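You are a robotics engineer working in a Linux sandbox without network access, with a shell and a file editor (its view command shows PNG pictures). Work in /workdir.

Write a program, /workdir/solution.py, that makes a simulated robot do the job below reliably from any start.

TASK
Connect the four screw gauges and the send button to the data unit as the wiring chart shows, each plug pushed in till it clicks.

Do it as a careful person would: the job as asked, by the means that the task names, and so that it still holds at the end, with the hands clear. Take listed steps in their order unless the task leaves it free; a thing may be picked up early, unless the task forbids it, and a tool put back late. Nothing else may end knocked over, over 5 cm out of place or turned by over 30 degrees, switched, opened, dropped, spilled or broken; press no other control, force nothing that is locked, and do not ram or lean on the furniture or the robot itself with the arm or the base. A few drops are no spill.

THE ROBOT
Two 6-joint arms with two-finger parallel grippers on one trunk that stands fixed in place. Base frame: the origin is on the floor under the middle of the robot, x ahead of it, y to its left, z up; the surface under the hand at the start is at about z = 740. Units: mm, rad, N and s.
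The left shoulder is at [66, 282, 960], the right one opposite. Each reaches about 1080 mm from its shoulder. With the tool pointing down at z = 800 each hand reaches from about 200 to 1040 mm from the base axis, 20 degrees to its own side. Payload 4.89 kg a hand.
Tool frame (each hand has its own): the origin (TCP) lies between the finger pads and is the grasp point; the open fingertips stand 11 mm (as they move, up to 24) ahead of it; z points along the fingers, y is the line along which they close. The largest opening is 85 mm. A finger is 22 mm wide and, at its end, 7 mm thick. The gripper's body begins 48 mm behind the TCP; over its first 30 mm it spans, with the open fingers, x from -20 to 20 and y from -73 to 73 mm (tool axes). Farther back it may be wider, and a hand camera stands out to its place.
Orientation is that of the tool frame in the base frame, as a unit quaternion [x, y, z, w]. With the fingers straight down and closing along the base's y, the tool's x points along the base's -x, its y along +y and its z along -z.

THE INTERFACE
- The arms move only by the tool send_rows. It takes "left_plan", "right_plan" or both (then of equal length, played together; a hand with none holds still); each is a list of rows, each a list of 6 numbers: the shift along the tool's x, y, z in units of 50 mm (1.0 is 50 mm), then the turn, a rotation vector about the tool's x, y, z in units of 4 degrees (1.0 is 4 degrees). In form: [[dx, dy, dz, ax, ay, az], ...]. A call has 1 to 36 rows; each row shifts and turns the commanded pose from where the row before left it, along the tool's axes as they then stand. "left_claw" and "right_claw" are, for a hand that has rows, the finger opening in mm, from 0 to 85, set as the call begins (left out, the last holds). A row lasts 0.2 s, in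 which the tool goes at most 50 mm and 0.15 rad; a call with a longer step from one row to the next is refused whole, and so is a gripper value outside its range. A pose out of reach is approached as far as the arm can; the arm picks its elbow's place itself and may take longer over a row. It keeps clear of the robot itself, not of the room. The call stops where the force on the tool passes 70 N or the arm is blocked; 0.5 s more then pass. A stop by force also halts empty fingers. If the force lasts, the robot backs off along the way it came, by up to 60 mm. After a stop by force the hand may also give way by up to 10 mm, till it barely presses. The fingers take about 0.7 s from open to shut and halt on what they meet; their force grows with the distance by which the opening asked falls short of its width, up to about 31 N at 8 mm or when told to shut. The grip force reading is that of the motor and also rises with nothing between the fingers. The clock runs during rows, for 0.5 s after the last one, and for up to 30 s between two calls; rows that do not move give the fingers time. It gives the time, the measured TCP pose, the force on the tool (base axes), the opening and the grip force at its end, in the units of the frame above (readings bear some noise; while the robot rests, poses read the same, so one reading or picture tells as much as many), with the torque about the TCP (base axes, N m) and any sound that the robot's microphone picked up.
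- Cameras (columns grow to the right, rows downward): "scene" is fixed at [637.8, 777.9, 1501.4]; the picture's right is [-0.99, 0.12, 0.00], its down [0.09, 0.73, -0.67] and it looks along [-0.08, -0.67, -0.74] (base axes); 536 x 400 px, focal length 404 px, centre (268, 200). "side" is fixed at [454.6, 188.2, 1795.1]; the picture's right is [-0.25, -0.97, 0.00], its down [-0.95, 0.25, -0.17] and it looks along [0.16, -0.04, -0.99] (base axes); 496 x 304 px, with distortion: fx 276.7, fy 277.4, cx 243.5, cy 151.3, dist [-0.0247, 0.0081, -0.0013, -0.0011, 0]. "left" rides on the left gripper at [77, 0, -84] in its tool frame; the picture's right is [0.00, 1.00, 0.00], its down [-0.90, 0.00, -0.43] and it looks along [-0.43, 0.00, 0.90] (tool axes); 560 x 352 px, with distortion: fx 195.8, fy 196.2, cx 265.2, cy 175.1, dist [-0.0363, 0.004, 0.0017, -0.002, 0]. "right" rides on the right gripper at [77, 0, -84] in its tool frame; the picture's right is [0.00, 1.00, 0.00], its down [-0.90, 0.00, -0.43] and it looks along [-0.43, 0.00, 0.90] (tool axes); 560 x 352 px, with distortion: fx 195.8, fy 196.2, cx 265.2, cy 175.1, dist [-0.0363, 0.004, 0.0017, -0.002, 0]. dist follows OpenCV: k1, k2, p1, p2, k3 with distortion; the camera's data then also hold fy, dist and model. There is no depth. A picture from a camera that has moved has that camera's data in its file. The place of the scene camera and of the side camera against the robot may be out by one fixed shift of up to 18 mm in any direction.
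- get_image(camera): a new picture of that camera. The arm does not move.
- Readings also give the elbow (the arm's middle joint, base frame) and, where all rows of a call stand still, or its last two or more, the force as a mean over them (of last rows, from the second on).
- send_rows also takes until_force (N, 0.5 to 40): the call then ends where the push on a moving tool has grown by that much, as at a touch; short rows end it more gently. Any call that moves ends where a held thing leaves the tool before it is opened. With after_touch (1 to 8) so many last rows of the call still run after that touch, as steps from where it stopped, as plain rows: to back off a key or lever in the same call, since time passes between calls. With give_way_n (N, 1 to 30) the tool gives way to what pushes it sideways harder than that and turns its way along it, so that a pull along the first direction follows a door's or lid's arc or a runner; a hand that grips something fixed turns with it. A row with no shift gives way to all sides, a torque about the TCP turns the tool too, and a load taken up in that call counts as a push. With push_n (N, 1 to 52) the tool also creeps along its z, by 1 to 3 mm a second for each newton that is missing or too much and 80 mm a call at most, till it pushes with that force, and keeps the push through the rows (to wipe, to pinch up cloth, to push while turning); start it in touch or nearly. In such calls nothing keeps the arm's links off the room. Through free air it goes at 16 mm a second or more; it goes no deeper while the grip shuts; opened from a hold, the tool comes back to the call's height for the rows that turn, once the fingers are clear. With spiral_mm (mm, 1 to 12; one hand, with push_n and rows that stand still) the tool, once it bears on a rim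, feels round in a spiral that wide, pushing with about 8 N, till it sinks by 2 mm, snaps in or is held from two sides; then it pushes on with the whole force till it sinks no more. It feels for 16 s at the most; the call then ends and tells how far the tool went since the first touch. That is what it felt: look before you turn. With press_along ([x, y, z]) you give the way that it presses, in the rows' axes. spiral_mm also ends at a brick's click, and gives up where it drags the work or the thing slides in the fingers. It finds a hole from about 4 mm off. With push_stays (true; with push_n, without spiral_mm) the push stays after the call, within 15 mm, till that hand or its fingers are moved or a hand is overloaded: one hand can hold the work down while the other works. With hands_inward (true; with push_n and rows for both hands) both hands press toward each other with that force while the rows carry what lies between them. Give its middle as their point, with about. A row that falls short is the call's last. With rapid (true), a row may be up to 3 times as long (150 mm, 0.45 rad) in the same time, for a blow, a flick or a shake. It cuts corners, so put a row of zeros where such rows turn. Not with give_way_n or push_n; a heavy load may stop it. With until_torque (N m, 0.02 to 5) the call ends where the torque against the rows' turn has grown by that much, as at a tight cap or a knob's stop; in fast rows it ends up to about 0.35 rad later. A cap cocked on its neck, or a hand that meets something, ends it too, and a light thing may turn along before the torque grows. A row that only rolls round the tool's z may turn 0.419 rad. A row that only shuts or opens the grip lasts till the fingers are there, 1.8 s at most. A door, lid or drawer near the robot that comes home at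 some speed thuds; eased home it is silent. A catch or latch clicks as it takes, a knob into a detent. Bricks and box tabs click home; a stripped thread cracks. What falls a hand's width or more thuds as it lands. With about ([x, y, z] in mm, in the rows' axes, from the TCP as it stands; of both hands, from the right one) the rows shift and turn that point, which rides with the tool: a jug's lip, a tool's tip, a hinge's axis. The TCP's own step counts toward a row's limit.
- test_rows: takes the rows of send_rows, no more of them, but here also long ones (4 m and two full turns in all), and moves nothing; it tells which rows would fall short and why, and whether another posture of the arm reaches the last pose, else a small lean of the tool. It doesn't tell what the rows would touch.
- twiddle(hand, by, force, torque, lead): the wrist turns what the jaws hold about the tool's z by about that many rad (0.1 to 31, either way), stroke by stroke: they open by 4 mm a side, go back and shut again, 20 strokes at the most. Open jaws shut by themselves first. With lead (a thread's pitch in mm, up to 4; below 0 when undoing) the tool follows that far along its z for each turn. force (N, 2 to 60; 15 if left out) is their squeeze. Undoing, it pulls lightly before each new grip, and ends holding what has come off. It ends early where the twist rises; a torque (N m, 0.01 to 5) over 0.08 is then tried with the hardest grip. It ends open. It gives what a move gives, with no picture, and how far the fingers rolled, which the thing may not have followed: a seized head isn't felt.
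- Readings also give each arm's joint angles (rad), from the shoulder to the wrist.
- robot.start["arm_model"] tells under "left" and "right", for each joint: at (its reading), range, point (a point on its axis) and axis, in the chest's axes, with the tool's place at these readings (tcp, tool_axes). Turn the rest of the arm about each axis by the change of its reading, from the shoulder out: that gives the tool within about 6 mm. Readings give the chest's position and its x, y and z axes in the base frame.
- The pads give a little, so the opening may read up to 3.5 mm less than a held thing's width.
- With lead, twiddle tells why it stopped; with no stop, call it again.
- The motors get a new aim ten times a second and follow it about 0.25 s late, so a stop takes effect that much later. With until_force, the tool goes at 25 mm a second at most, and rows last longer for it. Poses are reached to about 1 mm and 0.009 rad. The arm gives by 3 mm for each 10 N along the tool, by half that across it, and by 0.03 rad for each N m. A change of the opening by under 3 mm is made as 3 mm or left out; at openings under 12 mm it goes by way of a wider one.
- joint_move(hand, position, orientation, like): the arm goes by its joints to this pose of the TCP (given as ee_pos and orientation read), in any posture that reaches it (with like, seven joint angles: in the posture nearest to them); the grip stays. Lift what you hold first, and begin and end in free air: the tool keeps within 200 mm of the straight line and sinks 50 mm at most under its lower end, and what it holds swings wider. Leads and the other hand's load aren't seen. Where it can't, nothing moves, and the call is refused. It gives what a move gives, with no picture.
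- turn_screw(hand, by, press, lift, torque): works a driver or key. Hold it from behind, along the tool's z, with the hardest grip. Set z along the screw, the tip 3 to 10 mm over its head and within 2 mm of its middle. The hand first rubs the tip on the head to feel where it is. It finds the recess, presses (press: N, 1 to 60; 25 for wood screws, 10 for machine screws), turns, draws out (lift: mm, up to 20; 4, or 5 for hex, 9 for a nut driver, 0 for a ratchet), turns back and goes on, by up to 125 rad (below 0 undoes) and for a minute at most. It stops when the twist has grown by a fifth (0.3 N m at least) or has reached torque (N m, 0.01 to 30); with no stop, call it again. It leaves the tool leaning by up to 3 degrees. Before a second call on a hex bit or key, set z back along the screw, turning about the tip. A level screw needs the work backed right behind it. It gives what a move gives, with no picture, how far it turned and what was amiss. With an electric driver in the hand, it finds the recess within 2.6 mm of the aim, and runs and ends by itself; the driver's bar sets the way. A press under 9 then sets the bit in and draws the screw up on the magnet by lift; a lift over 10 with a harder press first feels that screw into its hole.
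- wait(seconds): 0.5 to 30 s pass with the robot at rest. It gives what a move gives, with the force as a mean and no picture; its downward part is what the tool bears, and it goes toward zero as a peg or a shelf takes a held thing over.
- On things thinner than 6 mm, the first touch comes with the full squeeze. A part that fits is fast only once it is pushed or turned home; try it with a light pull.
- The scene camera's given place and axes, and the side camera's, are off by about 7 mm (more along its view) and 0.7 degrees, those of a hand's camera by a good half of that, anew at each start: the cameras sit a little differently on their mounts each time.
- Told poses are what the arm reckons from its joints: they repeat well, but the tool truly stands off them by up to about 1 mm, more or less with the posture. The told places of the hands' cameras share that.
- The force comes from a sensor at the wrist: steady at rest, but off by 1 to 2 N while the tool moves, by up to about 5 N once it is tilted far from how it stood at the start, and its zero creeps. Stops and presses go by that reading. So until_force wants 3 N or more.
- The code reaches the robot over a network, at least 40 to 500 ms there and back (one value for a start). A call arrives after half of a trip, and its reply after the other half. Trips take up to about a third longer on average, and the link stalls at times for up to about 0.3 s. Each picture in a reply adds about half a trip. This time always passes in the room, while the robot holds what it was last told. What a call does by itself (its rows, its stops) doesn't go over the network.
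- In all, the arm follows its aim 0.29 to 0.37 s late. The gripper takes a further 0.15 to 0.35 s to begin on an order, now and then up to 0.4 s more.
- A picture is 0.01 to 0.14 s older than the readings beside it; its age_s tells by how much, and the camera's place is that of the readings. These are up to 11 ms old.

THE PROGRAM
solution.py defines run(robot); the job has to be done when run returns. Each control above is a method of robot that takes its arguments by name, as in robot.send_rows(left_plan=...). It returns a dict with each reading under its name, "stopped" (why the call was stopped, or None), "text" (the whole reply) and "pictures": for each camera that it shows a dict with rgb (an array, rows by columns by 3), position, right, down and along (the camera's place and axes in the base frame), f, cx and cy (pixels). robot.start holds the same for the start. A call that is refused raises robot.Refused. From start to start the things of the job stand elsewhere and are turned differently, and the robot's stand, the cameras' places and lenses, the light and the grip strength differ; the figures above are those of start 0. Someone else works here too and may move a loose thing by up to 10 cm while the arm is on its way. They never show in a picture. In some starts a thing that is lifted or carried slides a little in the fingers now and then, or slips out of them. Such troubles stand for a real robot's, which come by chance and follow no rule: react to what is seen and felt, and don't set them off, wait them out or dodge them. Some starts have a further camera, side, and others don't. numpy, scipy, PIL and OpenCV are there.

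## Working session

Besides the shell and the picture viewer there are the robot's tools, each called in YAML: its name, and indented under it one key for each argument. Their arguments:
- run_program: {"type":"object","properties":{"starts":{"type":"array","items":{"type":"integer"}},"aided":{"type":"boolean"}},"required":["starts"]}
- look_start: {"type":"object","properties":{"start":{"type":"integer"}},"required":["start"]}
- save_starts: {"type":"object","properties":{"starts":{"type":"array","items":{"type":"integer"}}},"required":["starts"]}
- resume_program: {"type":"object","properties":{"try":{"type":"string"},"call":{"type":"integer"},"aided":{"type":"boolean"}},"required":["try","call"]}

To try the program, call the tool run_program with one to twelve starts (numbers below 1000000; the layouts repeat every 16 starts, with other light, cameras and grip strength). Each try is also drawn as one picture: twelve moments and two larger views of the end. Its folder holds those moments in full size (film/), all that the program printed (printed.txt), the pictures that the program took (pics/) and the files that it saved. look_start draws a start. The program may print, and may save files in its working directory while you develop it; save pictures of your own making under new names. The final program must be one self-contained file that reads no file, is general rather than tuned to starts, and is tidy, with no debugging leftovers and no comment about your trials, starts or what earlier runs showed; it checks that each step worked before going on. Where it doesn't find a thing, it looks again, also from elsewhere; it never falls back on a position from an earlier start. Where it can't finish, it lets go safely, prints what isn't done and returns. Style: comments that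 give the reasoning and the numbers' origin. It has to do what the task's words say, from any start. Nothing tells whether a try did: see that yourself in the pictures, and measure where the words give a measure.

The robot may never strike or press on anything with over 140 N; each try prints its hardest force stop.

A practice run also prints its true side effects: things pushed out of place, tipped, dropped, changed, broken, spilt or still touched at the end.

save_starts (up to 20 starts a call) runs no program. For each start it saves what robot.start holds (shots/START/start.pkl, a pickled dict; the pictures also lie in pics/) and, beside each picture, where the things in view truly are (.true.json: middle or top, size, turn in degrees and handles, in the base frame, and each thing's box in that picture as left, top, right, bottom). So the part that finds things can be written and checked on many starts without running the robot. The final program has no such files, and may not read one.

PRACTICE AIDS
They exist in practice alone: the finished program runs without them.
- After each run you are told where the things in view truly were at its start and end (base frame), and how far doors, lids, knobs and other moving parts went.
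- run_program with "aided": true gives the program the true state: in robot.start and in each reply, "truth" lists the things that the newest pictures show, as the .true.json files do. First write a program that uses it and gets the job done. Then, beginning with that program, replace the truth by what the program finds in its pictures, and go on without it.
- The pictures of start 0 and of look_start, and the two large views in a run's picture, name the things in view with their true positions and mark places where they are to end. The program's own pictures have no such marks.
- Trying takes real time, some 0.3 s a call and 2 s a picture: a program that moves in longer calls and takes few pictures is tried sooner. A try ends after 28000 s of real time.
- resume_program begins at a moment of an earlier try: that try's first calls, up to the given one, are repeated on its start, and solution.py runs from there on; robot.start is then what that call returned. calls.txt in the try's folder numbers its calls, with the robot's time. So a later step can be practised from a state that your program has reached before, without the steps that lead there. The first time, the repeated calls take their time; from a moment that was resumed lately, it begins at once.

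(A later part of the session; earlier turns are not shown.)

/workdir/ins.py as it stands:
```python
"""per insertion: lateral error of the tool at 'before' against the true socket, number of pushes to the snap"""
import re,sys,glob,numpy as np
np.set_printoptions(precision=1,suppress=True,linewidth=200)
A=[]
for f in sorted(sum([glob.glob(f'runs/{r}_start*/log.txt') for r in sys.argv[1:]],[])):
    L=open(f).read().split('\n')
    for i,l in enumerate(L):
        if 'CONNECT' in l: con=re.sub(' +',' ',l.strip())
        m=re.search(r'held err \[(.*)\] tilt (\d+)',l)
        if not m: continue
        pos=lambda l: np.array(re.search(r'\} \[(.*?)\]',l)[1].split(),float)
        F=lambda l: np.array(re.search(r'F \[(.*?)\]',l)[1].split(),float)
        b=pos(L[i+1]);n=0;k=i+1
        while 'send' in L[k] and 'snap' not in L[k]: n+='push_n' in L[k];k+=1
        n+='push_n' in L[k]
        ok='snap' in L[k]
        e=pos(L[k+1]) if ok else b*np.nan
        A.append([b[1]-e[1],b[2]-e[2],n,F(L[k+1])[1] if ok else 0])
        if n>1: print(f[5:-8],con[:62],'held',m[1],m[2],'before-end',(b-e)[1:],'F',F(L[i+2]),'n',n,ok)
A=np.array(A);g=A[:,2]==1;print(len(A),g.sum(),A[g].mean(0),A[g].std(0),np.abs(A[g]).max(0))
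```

```bash
cd /workdir && cat src/70_job.py
```

```text
# ---------------------------------------------------------------------------
# The job
# ---------------------------------------------------------------------------
GOOD_SIGHT = 0.55            # plugs overlap their outline by 0.65 to 0.95, cords and shadows by under 0.5
LIFT = 20.0                  # a plug lifted this far passes over the other loose ones
MOST_FAILURES = 4            # after so many missed grasps a plug is pulled to a new place by its cord
ROUNDS = 45                  # nine plugs, each perhaps shifted first, and ample retries
PUSH_N = 20.0                # a plug clicks at about 15 N and slides in the fingers at about 33 N
CORD_N = 6.0                 # a seated plug comes out at about 8 N
# A plug jams if it is over 5 degrees off the socket's axis, so steps of 4 cannot miss it.
ROCKING = (-4, 4, -8, 8, -12, 12, -16)
# Hand tilts (yaw, pitch, roll) and distances for measuring the sockets.
MEASURING_VIEWS = ((0, 55, 0, 260), (35, 25, 0, 240), (0, 15, 0, 220), (-35, 25, 0, 240),
                   (0, 35, -30, 220), (0, 35, 30, 220), (0, 40, 0, 190))
# Shifts of a viewpoint for looking again from elsewhere.
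ELSEWHERE = np.array([[0, 0, 0], [-30, 110, 20], [-30, -110, 20], [-80, 0, 50]], float)
OWN_ROW = {"left": "gauges", "right": "unit"}


def from_somewhere(look):
    """The result of look(shift) from the first viewpoint where it works."""
    for shift in ELSEWHERE[:-1]:
        try:
            return look(shift)
        except Trouble as trouble:
            print(f"Looking again, as {trouble}.")
    return look(ELSEWHERE[-1])


class Lost(Trouble):
    """Nothing to work on was seen."""


class Link:
    """One plug's place in the wiring, and how far it has got."""

    def __init__(self, colour, row, index, socket):
        self.colour, self.row, self.index, self.socket = colour, row, index, socket
        self.pose = UPRIGHT.pose(seated(socket))
        self.out = None          # mm that the plug shows short of home; None for an empty socket
        self.home = False
        self.rest = None         # what out read right after the last push
        self.pushes = self.tries = self.shifts = 0
        self.failed = []         # the grasps that did not get hold of the loose plug

    @property
    def empty(self):
        return self.out is None

    def pushed_home(self):
        self.home, self.out, self.rest = True, 0.0, None
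        self.pushes += 1

    def note(self, out, quality):
        """Take in a look at the socket. A plug jumps its last 5 mm as it clicks."""
        if quality > GOOD_SIGHT and out < 14:
            self.rest = out if self.rest is None else self.rest
            # What a second push does not change is the camera's own error.
            error = np.clip(self.rest, 0, 2.5) if self.pushes > 1 else 0
            self.out, self.home = out, out - error < 3.5 and self.pushes > 0
        elif quality < 0.42 or not self.home:
            self.out, self.home = None, False

    @property
    def needs_push(self):
        """A tug on its cord can leave a plug a little way out, so each one that looks so is pushed again.

        A reading is up to 2 mm off, but repeats to 0.5 mm.
        """
        if not self.home or self.rest is None:
            return not self.home and not self.empty
        return self.pushes < 4 and (self.out > self.rest + 1.0 or (self.pushes == 1 and self.out > 1.5))

    def __str__(self):
        return f"{self.colour} plug into socket {self.index + 1} from the left of the {self.row}"


class Job:
    def __init__(self, robot):
        self.arms = Arms(robot)
        self.rows, self.links, self.button = {}, [], None
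        self.loose, self.cords = [], {}
        self.misses = np.empty((0, 3))       # places where a closer look or a pinch found nothing to take

    # ----- getting to know the bench -----

    def locate_unit(self, shift):
        self.arms.move({"right": [Frame(shift + [480, -60, 1050], tool_axes(0, 30))],
                        "left": [Frame(shift + [500, 450, 1050], tool_axes(0, 30))]})
        score, self.rows["unit"] = find_unit(self.arms.look("right"))
        if score < 0.72:
            raise Trouble("the data unit was not found")

    def locate_gauges(self, shift):
        unit = self.rows["unit"]
        pose = aim_camera(unit.to_base([0, 350, 0]), 260, tool_axes(unit.yaw, 40), 18)
        self.arms.move({"left": [pose.shifted(shift)], "right": [self.lookout("right").shifted(shift)]})
        score, self.rows["gauges"] = find_gauges(self.arms.look("left"), unit)
        if score < 0.85:
            raise Trouble("the gauges were not found")

    def measuring_look(self, shift, yaw, pitch, roll, distance):
        """One picture of each hand's own row of sockets; both hands tilt alike, so they keep apart."""
        paths = {}
        for hand, aside, extra in (("left", 20, 20), ("right", -10, 0)):
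            row = self.rows[OWN_ROW[hand]]
            pose = aim_camera(row.to_base([0, aside, 0]), distance + extra, tool_axes(row.yaw + yaw, pitch, roll), 18)
            paths[hand] = [pose.shifted(shift / 3)]
        self.arms.move(paths)
        return {hand: self.arms.look(hand) for hand in HANDS}

    def measure_rows(self, shift):
        looks = [self.measuring_look(shift, *tilt) for tilt in MEASURING_VIEWS]
        for hand, name in OWN_ROW.items():
            self.arms.mount[hand], rows = calibrate([look[hand] for look in looks], self.rows)
            self.rows[name] = rows[name]
        return looks[-1]

    def read_wiring(self, shift, close):
        unit = self.rows["unit"]
        if shift.any():
            close = self.measuring_look(shift, *MEASURING_VIEWS[-1])
        self.arms.move({"right": [Frame(unit.to_base(shift + [-110, -50, 330]), tool_axes(unit.yaw, 58))],
                        "left": [self.lookout("left").shifted(shift)]})
        view = self.arms.look("right")
        score, chart = find_chart(view, unit)
        if score < 0.8:
            raise Trouble("the wiring chart was not found")
        wiring = read_chart(view, chart, gauge_labels(close["left"], self.rows["gauges"]),
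                            unit_labels(close["right"], unit))
        self.links = [Link(colour, name, index, self.rows[name].shifted(self.rows[name].axes @ ROW_SOCKETS[name][index]))
                      for colour, name, index in wiring]

    def locate_button(self, shift):
        self.arms.move({hand: [self.lookout(hand).shifted(shift)] for hand in HANDS})
        view, unit = self.arms.look("right"), self.rows["unit"]
        self.button = find_button(view, colour_maps(view, unit), unit)

    def prepare(self):
        from_somewhere(self.locate_unit)
        from_somewhere(self.locate_gauges)
        close = from_somewhere(self.measure_rows)
        from_somewhere(lambda shift: self.read_wiring(shift, close))
        from_somewhere(self.locate_button)

    @property
    def bench(self):
        return np.mean([row.origin[2] for row in self.rows.values()]) - SOCKET_HEIGHT

    def fixed(self, but=None):
        """The things that stand fast: the fixtures and the plugs in the sockets."""
        return fixture_boxes(self.rows) + [self.button] + [
            box for link in self.links if not link.empty and link is not but
            for box in plug_boxes(seated(link.socket, link.out))]

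    def lookout(self, hand):
        """From here a hand's camera sees its half of the bench, from the sockets to the front edge."""
        row = self.rows[OWN_ROW[hand]]
        return Frame(row.to_base([-95, 40 if hand == "left" else -50, 210]), tool_axes(row.yaw))

    def survey(self, shift):
        """Check the plugs in the sockets and find the loose ones."""
        self.arms.move({hand: [self.lookout(hand).shifted(shift)] for hand in HANDS}, dict.fromkeys(HANDS, 85))
        unit = self.rows["unit"]
        views = {hand: self.arms.look(hand) for hand in HANDS}
        maps = {hand: colour_maps(view, unit) for hand, view in views.items()}
        for hand, link in itertools.product(HANDS, self.links):
            if link.tries and link.row == OWN_ROW[hand] and not shift.any():
                link.note(*fit_seated_plug(views[hand], maps[hand], link.colour, link.socket))
        wanted = [link.colour for link in self.links if link.empty]
        found, cords = [], []
        for hand, view in views.items():
            bench_only = without_boxes(view, maps[hand], self.fixed())
            found += find_plugs(view, bench_only, unit, set(wanted))
            cords.append(find_cords(view, bench_only, unit))
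        self.cords = {colour: np.concatenate([seen[colour] for seen in cords]) for colour in COLOURS}
        self.loose = []
        # The two views overlap; of two sightings of a plug, the nearer and clearer one counts.
        for plug in sorted(found, key=lambda p: p.distance / 1000 - p.quality + nearness(self.misses, p.frame, 8, 12)):
            same = [p for p in self.loose if p.colour == plug.colour]
            if (plug.quality > GOOD_SIGHT and len(same) < wanted.count(plug.colour)
                    and all(np.linalg.norm(p.frame.origin - plug.frame.origin) > 15 for p in same)):
                self.loose.append(plug)
        for plug in self.loose:
            plug.link = self.link_for(plug)

    def link_for(self, plug):
        """A lead's ends keep their sides: the one farther left goes to the socket farther left."""
        links = sorted((link for link in self.links if link.colour == plug.colour and link.empty),
                       key=lambda link: link.socket.origin[1])
        ends = sorted((p for p in self.loose if p.colour == plug.colour), key=lambda p: p.frame.origin[1])
        if len(ends) == len(links):
            return links[ends.index(plug)]
        return links[-1] if plug.frame.axes[1, 0] > 0 else links[0]

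    # ----- choosing the next step -----

    def in_the_way(self, plug):
        """All that the hand must not touch while it handles this plug."""
        return self.fixed() + [box for other in self.loose if other is not plug for box in plug_boxes(other.frame)]

    def anchors(self, colour):
        """The fixed ends of a lead: its seated plugs, or for a lead with one plug the button's case."""
        links = [link for link in self.links if link.colour == colour]
        return [seated(link.socket) for link in links if not link.empty] + [self.button.frame] * (len(links) == 1)

    def outlook(self, changes=()):
        places = {**{plug: plug.frame for plug in self.loose}, **dict(changes)}
        anchors = {colour: self.anchors(colour) for colour in COLOURS}
        return Outlook(places, anchors, self.cords, self.fixed(), self.rows["unit"])

    def grasp_for(self, plug, grasps, *poses):
        """The first usable grasp, and one unlike those that have failed on this plug if there is one."""
        def failures(grasp):
            return sum(failed.pitch == grasp.pitch and abs(failed.roll - grasp.roll) < 8 for failed in plug.link.failed)

        return first_usable(sorted(grasps, key=failures), plug.frame, self.in_the_way(plug), *poses)

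    def free_spots(self, plug, start, grasp):
        """The places, nearest first, to which the plug can be shifted and where it can be taken firmly."""
        unit, fixed, boxes = self.rows["unit"], self.fixed(), self.in_the_way(plug)
        lifted = withdrawn(grasp.pose(start), LIFT)
        shifts = grid(np.arange(-165, 31, 15), np.arange(-100, 101, 25), 0).reshape(-1, 3) @ unit.axes.T
        for shift in sorted(shifts, key=np.linalg.norm):
            # A plug that points back at the robot is beyond the wrist's roll and has to be turned.
            # Turned on the spot it would spring back, so it swings about its cord, 130 mm behind it.
            swung = 130 * start.axes[:, 0] + shift
            yaw = start.yaw if abs(start.yaw) < 130 else np.degrees(np.arctan2(swung[1], swung[0]))
            spot = lying(*(start.origin + shift)[:2], yaw, self.bench)
            if (abs(yaw) < 130 and unit.to_local(spot.origin)[0] > -250       # 40 mm short of the bench's edge
                    and hands_for(grasp.pose(start), grasp.pose(spot))
                    and all(cord_course(spot, end, 60)[1] < CORD_LENGTH[plug.colour] for end in self.anchors(plug.colour))
                    and all(box.distance(spot.to_base(PLUG_AXIS)) > 10 for box in boxes)
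                    and UPRIGHT.fits(spot, boxes, 6) and grasp.fits(spot, boxes, 4)
                    and all(clearance(lifted.shifted(part * shift), PLUG_WIDTH, fixed) > 2 for part in (0.2, 0.45, 0.7))):
                yield spot

    def try_to_shift(self, plug, cost):
        """Lay the plug somewhere else if that makes the rest of the job clearly cheaper than cost."""
        grasp = self.grasp_for(plug, FIRM_GRASPS + LIGHT_GRASPS)
        if grasp is None or len(plug.link.failed) >= MOST_FAILURES:
            return False
        # Far shifts drag the cord over other things, so 100 mm count as half a covered plug.
        # Each further shift of the same plug has to go farther and promise more.
        ways = {spot: np.linalg.norm(spot.origin - plug.frame.origin) for spot in self.free_spots(plug, plug.frame, grasp)}
        costs = {spot: self.outlook({plug: spot}).best_order()[0] + way / 200
                 for spot, way in ways.items() if way > min(20 * plug.link.shifts, 70)}
        if min(costs.values(), default=cost) > cost - min(0.3 + 0.4 * plug.link.shifts, 1.5):
            return False
        self.shift(plug, grasp, min(costs, key=costs.get))
        return True

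    def try_to_pull(self, link, plug=None):
        """Draw a plug that is hemmed in, or not seen at all, into the open by its cord."""
        boxes, anchors = self.in_the_way(None), self.anchors(link.colour)
        foreign = np.concatenate([self.cords[colour] for colour in COLOURS if colour != link.colour])
        start = anchors[0] if anchors else link.socket

        def away(piece):
            """Roughly the way from the plug to this piece of its cord."""
            return piece.origin - plug.frame.origin if plug else start.origin - piece.origin

        def drawback(piece):
            """Untried and lone pieces come first, and of those the nearest to the plug."""
            return (1000 * nearness(self.misses, piece, 15, 25) + 300 * nearness(foreign, piece, 0, 22)
                    + np.linalg.norm(away(piece)) * (1 if plug else -1))

        for piece in sorted(straight_pieces(self.cords[link.colour], self.bench), key=drawback):
            # A cord comes down to the bench within 130 mm of a seated plug.
            if (all(np.linalg.norm(piece.origin - end.origin) > 130 for end in anchors)
                    and first_usable([CORD_GRASP], piece, boxes)):
                along = piece.axes[:, 0] * np.sign(piece.axes[:, 0] @ away(piece))
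                inward = np.clip(-170 - self.rows["unit"].to_local(piece.origin)[0], -60, 60)
                self.pull(link, piece, 60 * along * (along[0] < 0.5) + inward * self.rows["unit"].axes[:, 0])
                return True
        return False

    def step(self, looked_around):
        """Do the one thing that is best done next."""
        for link in self.links:
            if link.needs_push:
                return self.push_again(link)
        cost, order = self.outlook().best_order()
        plugs = [plug for plug, _ in order]
        hindered = [plug for plug, hindrance in order if hindrance > 0.7 * COVERED]
        beside = [plug for plug in plugs if plug not in hindered
                  and any(np.linalg.norm(plug.frame.origin - other.frame.origin) < 70 for other in hindered)]
        stuck = [plug for plug in plugs if len(plug.link.failed) >= MOST_FAILURES
                 or not first_usable(FIRM_GRASPS + LIGHT_GRASPS, plug.frame, self.fixed())]
        if (any(self.try_to_shift(plug, cost) for plug in hindered + beside)
                or any(self.try_to_pull(plug.link, plug) for plug in stuck)):
            return None
        # A plug that keeps failing waits until the others have changed the lie of the cords.
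        for plug in sorted(plugs, key=lambda p: p.link.tries // 2):
            grasp = self.grasp_for(plug, FIRM_GRASPS, plug.link.pose)
            if grasp:
                return self.connect(plug, grasp)
        seen = {plug.link: plug for plug in plugs}
        if looked_around and any(self.try_to_pull(link, seen.get(link)) for link in self.links if link.empty):
            return None
        raise Lost("no plug shows that can be taken")

    # ----- handling plugs -----

    def approach(self, poses, opening):
        """Take a hand that reaches all the poses to just above the first, and the other one well aside."""
        middle = np.mean([row.origin[1] for row in self.rows.values()])
        hands = hands_for(*poses)
        if not hands:
            raise Trouble("neither hand reaches that far")
        hand = hands[0] if poses[-1].origin[1] > middle else hands[-1]
        other = HANDS[hand == "left"]
        rest, sides = self.lookout(other), [pose.origin[1] for pose in poses]
        y = max(rest.origin[1], max(sides) + 400) if other == "left" else min(rest.origin[1], min(sides) - 400)
        parked = Frame([min(rest.origin[0], 600), y, rest.origin[2] + 10], rest.axes)
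        self.arms.move({hand: [withdrawn(poses[0], HOVER)], other: [parked]}, {hand: opening})
        return hand

    def look_closely(self, hand, plug):
        """Measure the plug anew from just above it; it may have been moved in the meantime."""
        view = self.arms.look(hand)
        maps = without_boxes(view, colour_maps(view, self.rows["unit"]), self.fixed())
        fresh = fit_lying_plug(view, maps, plug.colour, plug.frame.origin, self.bench, [plug.frame.yaw])
        if fresh.quality < GOOD_SIGHT or np.linalg.norm(fresh.frame.origin - plug.frame.origin) > 10:
            self.misses = np.vstack([self.misses, plug.frame.origin])
            raise Trouble(f"the {plug.colour} plug is not where it was seen")
        plug.frame, plug.quality = fresh.frame, fresh.quality

    def holds_plug(self, hand):
        """A plug reads 16 mm, or up to 19 mm if held by its edges; with a cord beside it, over 20 mm."""
        return 14.8 < self.arms.opening(hand) < 19.3

    def close_on_plug(self, hand, grasp):
        """Close the fingers; True if they hold the plug alone, and as square as that grasp can.

        A cord that is squeezed hard against a plug shoots out and jolts the arm. So the fingers
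        close lightly, which lets a cord slip away, and squeeze only once they read a bare plug.
        """
        for opening in (18.5, 14.5) if grasp.steep else (19, 16):
            self.arms.grip(hand, opening)
        if not grasp.steep and self.arms.opening(hand) < 18.2:
            self.arms.grip(hand, 0)
        return self.holds_plug(hand) and self.arms.opening(hand) < 17.2 + abs(grasp.roll) / 10

    def pick(self, hand, plug, grasp):
        """Grip the plug; returns the tool's pose in the plug's frame."""
        self.look_closely(hand, plug)
        plug.link.failed.append(grasp)
        self.arms.move({hand: [withdrawn(grasp.pose(plug.frame), 24)]})
        for tips in (0.5,) if grasp.steep else (1.5, CORD_CLEAR):
            pose = grasp.pose(plug.frame, tips)
            if self.arms.feel(hand, [pose], 4, step=2.0):
                if tips + self.arms.tool(hand).origin[2] - pose.origin[2] > CORD_CLEAR + 2:
                    raise Trouble(f"the fingers met something on top of the {plug.colour} plug")
                self.arms.move({hand: [withdrawn(self.arms.tool(hand), 1.2)]})
            if self.close_on_plug(hand, grasp):
                plug.link.failed.clear()
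                # The pads centre the plug and turn it square to themselves, which stands it on its edge.
                tool = self.arms.tool(hand)
                rise = PLUG_HALF[2] * (np.sqrt(2) * np.sin(np.radians(45 + abs(grasp.roll))) - 1)
                middle = tool.to_base(tool.to_local(plug.frame.origin + rise * UP) * [1, 0, 1])
                return Frame(middle, plug.frame.axes @ turn("x", grasp.roll)).relative(tool)
            self.arms.grip(hand, grasp.opening)
        raise Trouble(f"the fingers did not close on the {plug.colour} plug alone")

    def carry(self, hand, path, force=CORD_N):
        """Take the held plug along these tool poses, without pulling on a cord."""
        stopped = self.arms.feel(hand, path, force, step=5.0)
        if not self.holds_plug(hand):
            raise Trouble("the plug slipped out of the fingers")
        if stopped:
            raise Trouble("the plug or its cord met something on the way")

    def lower(self, hand, height):
        """Bring the tool down to that height, or until the plug in it rests on something."""
        tool = self.arms.tool(hand)
        self.arms.feel(hand, [tool.shifted((height - tool.origin[2]) * UP)], 4, step=3.0)

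    def let_go(self, hand):
        self.arms.grip(hand, max(self.arms.opening(hand) + 6, UPRIGHT.opening))
        self.arms.move({hand: [withdrawn(self.arms.tool(hand), HOVER)]}, step=20.0)

    def shift(self, plug, grasp, spot):
        """Lay the plug on that spot."""
        plug.link.shifts += 1
        hand = self.approach([grasp.pose(plug.frame), grasp.pose(spot)], grasp.opening)
        try:
            self.pick(hand, plug, grasp)
            start = self.arms.tool(hand)
            goal = spot.carrying(plug.frame.relative(start))
            try:
                self.carry(hand, [withdrawn(start, LIFT), goal.shifted(LIFT * UP)])
            finally:
                self.lower(hand, start.origin[2] + 0.5)
        finally:
            self.let_go(hand)

    def pull(self, link, piece, shift):
        """Pinch this piece of a cord and move it by shift, as far as it follows lightly."""
        link.failed.clear()
        pose = CORD_GRASP.pose(piece, 0.5)
        hand = self.approach([pose], CORD_GRASP.opening)
        try:
            if self.arms.feel(hand, [pose], 4, step=3.0):
                self.arms.move({hand: [withdrawn(self.arms.tool(hand), 1.2)]})
            self.arms.grip(hand, 1)
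            if not 2.5 < self.arms.opening(hand) < 7:
                self.misses = np.vstack([self.misses, piece.origin])
                raise Trouble(f"the fingers did not close on the {link.colour} cord alone")
            lifted = withdrawn(self.arms.tool(hand), LIFT)
            self.arms.feel(hand, [lifted, lifted.shifted(shift)], CORD_N, step=5.0)
            self.lower(hand, pose.origin[2] + 2)
        finally:
            self.let_go(hand)

    def held(self, hand, hold):
        """Where the plug in this hand is."""
        return self.arms.tool(hand).carrying(hold.relative(Frame(np.zeros(3), np.eye(3))))

    def push(self, hand, link, rows, **how):
        along = self.arms.tool(hand).axes.T @ link.socket.axes[:, 0]
        self.arms.send(**{hand + "_plan": [STILL] * rows}, push_n=PUSH_N, press_along=along.tolist(), **how)
        return self.arms.clicked

    def rock(self, hand, hold, link):
        """Rock a plug that sticks in its socket about its pin, under the push. True on the click."""
        start = self.held(hand, hold)
        pin = np.array([PLUG_HALF[0] + PIN[link.colour] - 3, 0, 0])
        fixed = self.fixed(but=link)
        for angle in ROCKING:
            axes = start.axes @ turn("y", angle)
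            now, home = (Frame(plug.to_base(pin) - axes @ pin, axes).carrying(hold)
                         for plug in (self.held(hand, hold), seated(link.socket)))
            if self.holds_plug(hand) and clearance(home, PLUG_WIDTH, fixed) > 1:
                self.arms.move({hand: [now]})
                if self.arms.clicked or self.push(hand, link, 4):
                    return True
        return False

    def back_out(self, hand, link, distance):
        self.arms.move({hand: [self.arms.tool(hand).shifted(-distance * link.socket.axes[:, 0])]}, step=5.0)

    def insert(self, hand, hold, link):
        """The socket's funnel takes the pin from 2.5 mm off; from farther it has to be felt for."""
        before = seated(link.socket, PIN[link.colour] + 7).carrying(hold)
        self.arms.feel(hand, [before], CORD_N, step=5.0)
        clicked = self.push(hand, link, 10)
        if not clicked and self.holds_plug(hand):
            self.back_out(hand, link, 12)
            self.arms.move({hand: [before]}, step=5.0)
            clicked = (self.push(hand, link, 3, spiral_mm=7) or self.push(hand, link, 5)
                       or self.rock(hand, hold, link))
        if not clicked:
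            self.back_out(hand, link, 25)
            raise Trouble(f"the {link.colour} plug did not click")
        # The click may have come at the very end of a push; one more makes sure of the full depth.
        self.push(hand, link, 3)
        link.pushed_home()

    def put_down(self, hand, hold, plug):
        """Lay the held plug on the nearest place where it can be taken up afresh."""
        here = self.held(hand, hold)
        below = lying(*here.origin[:2], here.yaw, self.bench)
        spot = next(self.free_spots(plug, below, UPRIGHT), below)
        self.arms.feel(hand, [spot.shifted(here.origin - below.origin).carrying(hold)], CORD_N, step=4.0)
        self.lower(hand, spot.carrying(hold).origin[2] + 1)

    def release(self, hand, hold, plug):
        """Let go of a plug; one that has not gone into its socket is first laid down."""
        if hold and plug.link.empty and self.holds_plug(hand):
            self.put_down(hand, hold, plug)
        self.let_go(hand)

    def connect(self, plug, grasp):
        link = plug.link
        link.tries += 1
        hand = self.approach([grasp.pose(plug.frame), link.pose], grasp.opening)
        hold = None
        try:
            hold = self.pick(hand, plug, grasp)
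            # The plug rises along the fingers, toward its cord, and passes just over the seated ones.
            above = seated(link.socket, 40).shifted(30 * UP).carrying(hold)
            # A cord that has caught on something may need a little more pull at the next tries.
            self.carry(hand, [withdrawn(self.arms.tool(hand), 70), above], CORD_N + 3 * min(link.tries - 1, 3))
            self.insert(hand, hold, link)
        finally:
            self.release(hand, hold, plug)

    def push_again(self, link):
        """Push a plug home that stands out a little; one that stands out far is put in anew, for its click."""
        link.tries += 1
        plug = Plug(link.colour, seated(link.socket, max(link.out, 0)))
        plug.link = link
        pose = UPRIGHT.pose(plug.frame)
        hold = plug.frame.relative(pose)
        hand = self.approach([pose], UPRIGHT.opening + 4)
        try:
            if self.arms.feel(hand, [pose], 4, step=3.0) or not self.close_on_plug(hand, UPRIGHT):
                raise Trouble(f"the fingers did not get round the {link.colour} plug")
            if self.push(hand, link, 5) or link.home:
                self.push(hand, link, 3)
                link.pushed_home()
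            else:
                self.back_out(hand, link, 20)
                link.out = None
                self.insert(hand, hold, link)
        finally:
            self.release(hand, hold, plug)

    def clear_hands(self):
        """Let go with any hand that is still down among the things, and raise it."""
        for hand in HANDS:
            if self.arms.tool(hand).origin[2] < NOMINAL_BENCH + 75:
                self.let_go(hand)

    def work(self):
        """Look, do one step and look again, until the last look finds every plug home."""
        self.prepare()
        lost = 0
        for _ in range(ROUNDS):
            try:
                self.clear_hands()
                self.survey(ELSEWHERE[lost % len(ELSEWHERE)])
                if all(link.home and not link.needs_push for link in self.links):
                    return
                self.step(looked_around=lost >= len(ELSEWHERE))
                lost = 0
            except Trouble as trouble:
                lost = lost + 1 if isinstance(trouble, Lost) else 0
                if lost > len(ELSEWHERE):
                    raise
                print(f"Trying again, as {trouble}.")
        raise Trouble("too many steps went wrong")

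    def give_up(self, trouble):
        print(f"Stopped, as {trouble}.")
        for task in [link for link in self.links if not link.home] if self.links else ["all of the wiring"]:
            print("Not done:", task)
        with contextlib.suppress(Trouble):
            self.clear_hands()


def run(robot):
    job = Job(robot)
    try:
        job.work()
    except Trouble as trouble:
        job.give_up(trouble)
    else:
        print("All plugs clicked and are seen to sit in their sockets.")
```

```bash
cd /workdir && python3 ins.py 026; cat hooks.py; cat top.py; cat lg.sh; cat offline.py; ls runs | tail -30
```

```text
026_start66 282.1 CONNECT red(-106,24,-119 q0.88) unit 1 (20, 0.0, -3.0, 0 held -18.9   1.2  -2.2 91 before-end [nan nan] F [-18.8  -0.9  -2.4] n 10 False
026_start66 732.3 CONNECT red(-108,71,-111 q0.85) unit 1 (20, -10, -3.0, 0 held  7.6  0.  -5.6 108 before-end [nan nan] F [-20.6  -2.7   2.9] n 10 False
026_start68 37.6 CONNECT white(-103,411,91 q0.85) gauges 3 (20, 0.0, -3.0, held  1.3 -0.3 -0.1 90 before-end [ 0.8 -1.3] F [-16.6   0.8   2.6] n 2 True
026_start68 223.7 CONNECT red(-153,385,89 q0.87) gauges 0 (20, 0.0, -3.0,  held -0.4 -0.8  0.7 90 before-end [ 0.4 -1.7] F [-10.   -2.3   3.2] n 2 True
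026_start69 493.1 CONNECT white(-160,-97,-88 q0.83) unit 2 (20, 0.0, -3.0, held  2.  -0.   2.4 96 before-end [-2.  -2.9] F [-17.1   0.3   2.9] n 2 True
026_start70 407.8 CONNECT red(-104,38,-69 q0.89) unit 1 (20, 0.0, -3.0, 0. held -0.6  0.2 -4.6 106 before-end [nan nan] F [-19.6  -2.2   2. ] n 10 False
026_start70 496.1 CONNECT red(-35,36,-16 q0.89) unit 1 (20, 0.0, -3.0, 0.0 held  0.8  0.3 -1.3 99 before-end [-0.9  1.2] F [-19.   -1.7   1.6] n 3 True
026_start70 541.3 CONNECT blue(-106,-80,-106 q0.89) unit 3 (20, 0.0, -3.0, held -0.4  0.  -1.2 83 before-end [0.  1.5] F [-21.7  -3.    7.1] n 5 True
026_start71 139.1 CONNECT white(-76,-116,-85 q0.86) unit 2 (20, 0.0, -3.0, held  9.7 -0.6 -9.  84 before-end [nan nan] F [-19.5  -5.4   2. ] n 8 False
026_start71 262.6 CONNECT white(-53,-3,2 q0.85) unit 2 (20, 0.0, -3.0, 0.0 held  3.  -0.6 -2.4 79 before-end [0.1 2. ] F [-19.9  -4.6   5. ] n 7 True
026_start76 85.0 CONNECT white(-69,413,85 q0.85) gauges 3 (20, 0.0, -3.0,  held  2.3 -0.6 -3.2 79 before-end [2.4 3.3] F [-19.4   0.8   7. ] n 6 True
026_start86 554.1 CONNECT blue(-88,469,103 q0.86) gauges 1 (20, 0.0, -3.0, held 0.1 0.4 0.1 91 before-end [ 2.1 -5.4] F [-19.7  -1.5   3.7] n 2 True
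96 84 [ 0.  -0.4  1.  -1.6] [0.8 0.6 0.  2.8] [1.8 1.6 1.  6.3]


# ===== DEV HOOKS =====
import pickle as _pk, time as _time
np.set_printoptions(precision=1, suppress=True, linewidth=250)
_LOG = open('log.txt', 'w')
_VIEWS = []
_G = {}
def _log(*a):
    print('%6.1f' % _G['job'].arms.state['t'] if 'job' in _G else '', *a, file=_LOG, flush=True)
_print = print
def print(*a, **k):
    _print(*a, **k)
    if 'file' not in k: _log('PRINT', *a)
def _true(state, colour):
    t = state.get('truth') or []
    if isinstance(t, dict): t = t.get('things', [])
    return [x for x in t if x['name'] == colour + ' plug']
def _wrap(cls, name, before=None, after=None):
    f = getattr(cls, name)
    def g(self, *a, **k):
        if before: before(self, *a, **k)
        r = f(self, *a, **k)
        if after: after(self, r, *a, **k)
        return r
    setattr(cls, name, g)
def _look(self, hand):
    rep = self.robot.get_image(camera=hand); p = rep['pictures'][hand]
    v = View(p, self.tool(hand), self.opening(hand), self.mount[hand])
    q = dict(p); q['rgb'] = cv2.imencode('.png', np.asarray(p['rgb']))[1]
    _VIEWS.append(dict(hand=hand, pic=q, origin=v.tool.origin, axes=v.tool.axes, opening=v.opening, t=self.state['t'],
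                       tag=_G.get('tag'), truth=rep.get('truth'), home=[l.home for l in _G['job'].links]))
    _G['last'] = rep
    _log('   look', len(_VIEWS) - 1, hand, _G.get('tag'))
    return v
Arms.look = _look
def _sent(self, r, **k):
    hands = [h for h in HANDS if h + '_plan' in k]
    if r or self.state.get('heard') or len(hands) == 1:
        h = hands[0]
        _log('     send', h, len(k[h + '_plan']), {a: b for a, b in k.items() if 'plan' not in a and a != 'press_along'}, self.tool(h).origin,
             'F', np.array(self.state[h + '_wrist_force']), 'w %.1f' % self.opening(h), 'g', self.state[h + '_gripper_force'],
             ('HEARD ' + str(self.state.get('heard'))) if self.state.get('heard') else '', (r or '')[:110],
             [l for l in self.state['text'].split('\n') if 'went since' in l] or '')
_wrap(Arms, 'send', after=_sent)
def _tag(t):
    def f(self, *a, **k):
        _G['job'] = self; _G['tag'] = t
    return f
def _P(p): return '%s(%.0f,%.0f,%.0f q%.2f%s)' % (p.colour, *_G['job'].rows['unit'].to_local(p.frame.origin)[:2], p.frame.yaw, p.quality, ' under ' + ','.join(p.under) if p.under else '')
_wrap(Job, '__init__', after=lambda self, r, *a: _tag('prep')(self))
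_wrap(Job, 'prepare', after=lambda self, r: _log('rows', [(n, f.origin, round(f.yaw, 2)) for n, f in self.rows.items()], 'mount', [m[:3] for m in self.arms.mount.values()],
      'button', self.rows['unit'].to_local(self.button.frame.origin), [(l.colour, l.row[0], l.index) for l in self.links]))
_wrap(Job, 'survey', before=_tag('survey'), after=lambda self, r, *a: _log('SURVEY', ' '.join(_P(p) for p in self.loose), '||', ' '.join(_G.pop('hm', []))))
_wrap(Link, 'note', after=lambda l, _, *r: _G.setdefault('hm', []).append('%s%s:%.1f/%.0f%s' % (l.colour[:3], l.row[0], r[0], r[1] * 100, '' if l.home else '!')))
_wrap(Job, 'shift', before=lambda self, p, g, s: _log('SHIFT', _P(p), tuple(g), 'to', self.rows['unit'].to_local(s.origin)[:2]))
_wrap(Job, 'connect', before=lambda self, p, g: _log('CONNECT', _P(p), p.link.row, p.link.index, tuple(g)))
def _err(self, p):
    T = _true(_G['last'], p.colour)
    if not T: return ''
    c = p.frame.to_base([0 if p.colour == 'black' else -2, 0, 0])
    t = min(T, key=lambda t: np.linalg.norm(t['centre'] - c))
    return 'err %s tilt %s' % (c - t['centre'], t.get('tilt'))
_wrap(Job, 'look_closely', before=_tag('hover'), after=lambda self, r, h, p: _log('   close', _P(p), _err(self, p)))
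def _held(self, hand, hold, link):
    _G['tag'] = 'held'; self.arms.look(hand)
    p = Plug(link.colour, self.held(hand, hold)); _log('   held', _err(self, p))
_wrap(Job, 'insert', before=_held)
_wrap(Job, 'push_again', before=lambda self, l: _log('PUSH AGAIN', l, l.out))
_wrap(Job, 'put_down', before=lambda self, *a: _log('PUT DOWN'))
_wrap(Job, 'push', after=lambda self, r, *a, **k: _G.__setitem__('pushes', _G.get('pushes', 0) + 1))
_wrap(Job, 'shift', before=lambda self, *a: _G.__setitem__('shifts', _G.get('shifts', 0) + 1))
def _order(self, **k):
    c, o = self.outlook().best_order()
    _log('   order %.1f' % c, ' '.join('%s%s:%.1f' % (p.colour[:3], p.link.row[0], h) for p, h in o))
_wrap(Job, 'step', before=_order)
_wrap(Job, 'pull', before=lambda self, l, p, s: _log('PULL', l.colour, self.rows['unit'].to_local(p.origin)[:2], round(p.yaw), s))
_run = run
def run(robot):
    try:
        _run(robot)
    finally:
        j = _G['job']
        _pk.dump(dict(views=_VIEWS, mount=j.arms.mount, rows={n: (f.origin, f.axes) for n, f in j.rows.items()},
                      button=j.button.frame.origin if j.button else None,
                      links=[(l.colour, l.row, l.index) for l in j.links]), open('views.pkl', 'wb'))
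        _print('t', j.arms.state['t'], 'pics', len(_VIEWS), 'pushes', _G.get('pushes'), 'shifts', _G.get('shifts'), 'tries', [l.tries for l in j.links], 'cpu %.0f' % _time.process_time())
from dev import *
def mosaic(R,i,sc=1.5,z=-37):
    P=R.U.to_base(grid(np.arange(30,-290,-sc),np.arange(640,-300,-sc),z)[:,:,0])
    a,b=[np.nan_to_num(R[k].sample(R[k].rgb,P)) for k in (i,i+1)]
    w=(R.U.to_local(P)[...,1:2]>160)
    return np.ascontiguousarray(np.where(w,a,b)[...,::-1].astype(np.uint8))
def topx(R,P,sc=1.5):
    L=R.U.to_local(P);return np.stack([(640-L[...,1])/sc,(30-L[...,0])/sc],-1)
def surveys(R): return [i for i,m in enumerate(R.meta) if m['tag']=='survey' and m['hand']=='left']
if __name__=='__main__':
    ims=[]
    for r in sys.argv[1:]:
        r,_,t0=r.partition(':');R=Run(r)
        ims+=[label(mosaic(R,i),f"{r} #{i} t={R.meta[i]['t']}") for i in surveys(R) if R.meta[i]['t']>=float(t0 or 0)]
    cv2.imwrite('v/a.png',mont(ims,3))
#!/bin/bash
# brief log
grep -v "   look \|     send" runs/$1/log.txt | grep -v "^ *[0-9.]* rows" | sed 's/ q0\./ q/g; s/yellow/yl/g; s/white/wh/g; s/black/bk/g; s/blue/bu/g; s/  */ /g' | cut -c1-${2:-230}
from top import *
class FakeArms:
    def __init__(s,R,i): s.R,s.i=R,i
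    def move(s,*a,**k): pass
    def look(s,h): return s.R[s.i+(h=='right')]
def job_at(R,i):
    j=Job.__new__(Job);j.arms=FakeArms(R,i);j.rows=R.rows;j.misses=np.empty((0,3))
    j.links=[Link(l.colour,l.row,l.index,l.socket) for l in R.links]
    j.button=Box(Frame(R.d['button'],R.U.axes),[-38,-38,-25],[38,38,40])
    for l,h in zip(j.links,R.meta[i]['home']):
        if h: l.tries=1;l.pushed_home()
    j.survey(np.zeros(3));return j
def P(j,p): return '%s(%.0f,%.0f,%.0f%s)'%(p.colour[:3],*j.rows['unit'].to_local(p.frame.origin)[:2],p.frame.yaw,' under '+','.join(p.under) if p.under else '')
if __name__=='__main__':
  for r in sys.argv[1:]:
    r,_,n=r.partition(':');R=Run(r);j=job_at(R,surveys(R)[int(n or 0)])
    print(r,' '.join(P(j,p) for p in j.loose))
    def sh(p,g,s):
        print('  SHIFT',P(j,p),tuple(g),R.U.to_local(s.origin)[:2]);p.frame=s;p.link.shifts+=1
    class Done(Exception): pass
    def cn(p,g): raise Done
    j.shift=sh;j.connect=cn
    try:
        while 1:
            t=time.time();c,o=j.outlook().best_order();t1=time.time()-t
            print('  order %.1f'%c,' '.join('%s%s:%.1f'%(p.colour[:3],p.link.row[0],h) for p,h in o),'(%.2fs)'%t1);t=time.time();j.step(False);print('  %.1fs'%(time.time()-t))
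    except Done: pass
016_start47
017_start16
018_start16
019_start37
020_start37
021_start49
021_start50
021_start51
021_start52
021_start54
021_start56
021_start58
021_start59
021_start61
021_start62
022_start54
023_start54
024_start54
025_start64
025_start75
026_start66
026_start68
026_start69
026_start70
026_start71
026_start73
026_start76
026_start79
026_start85
026_start86
```

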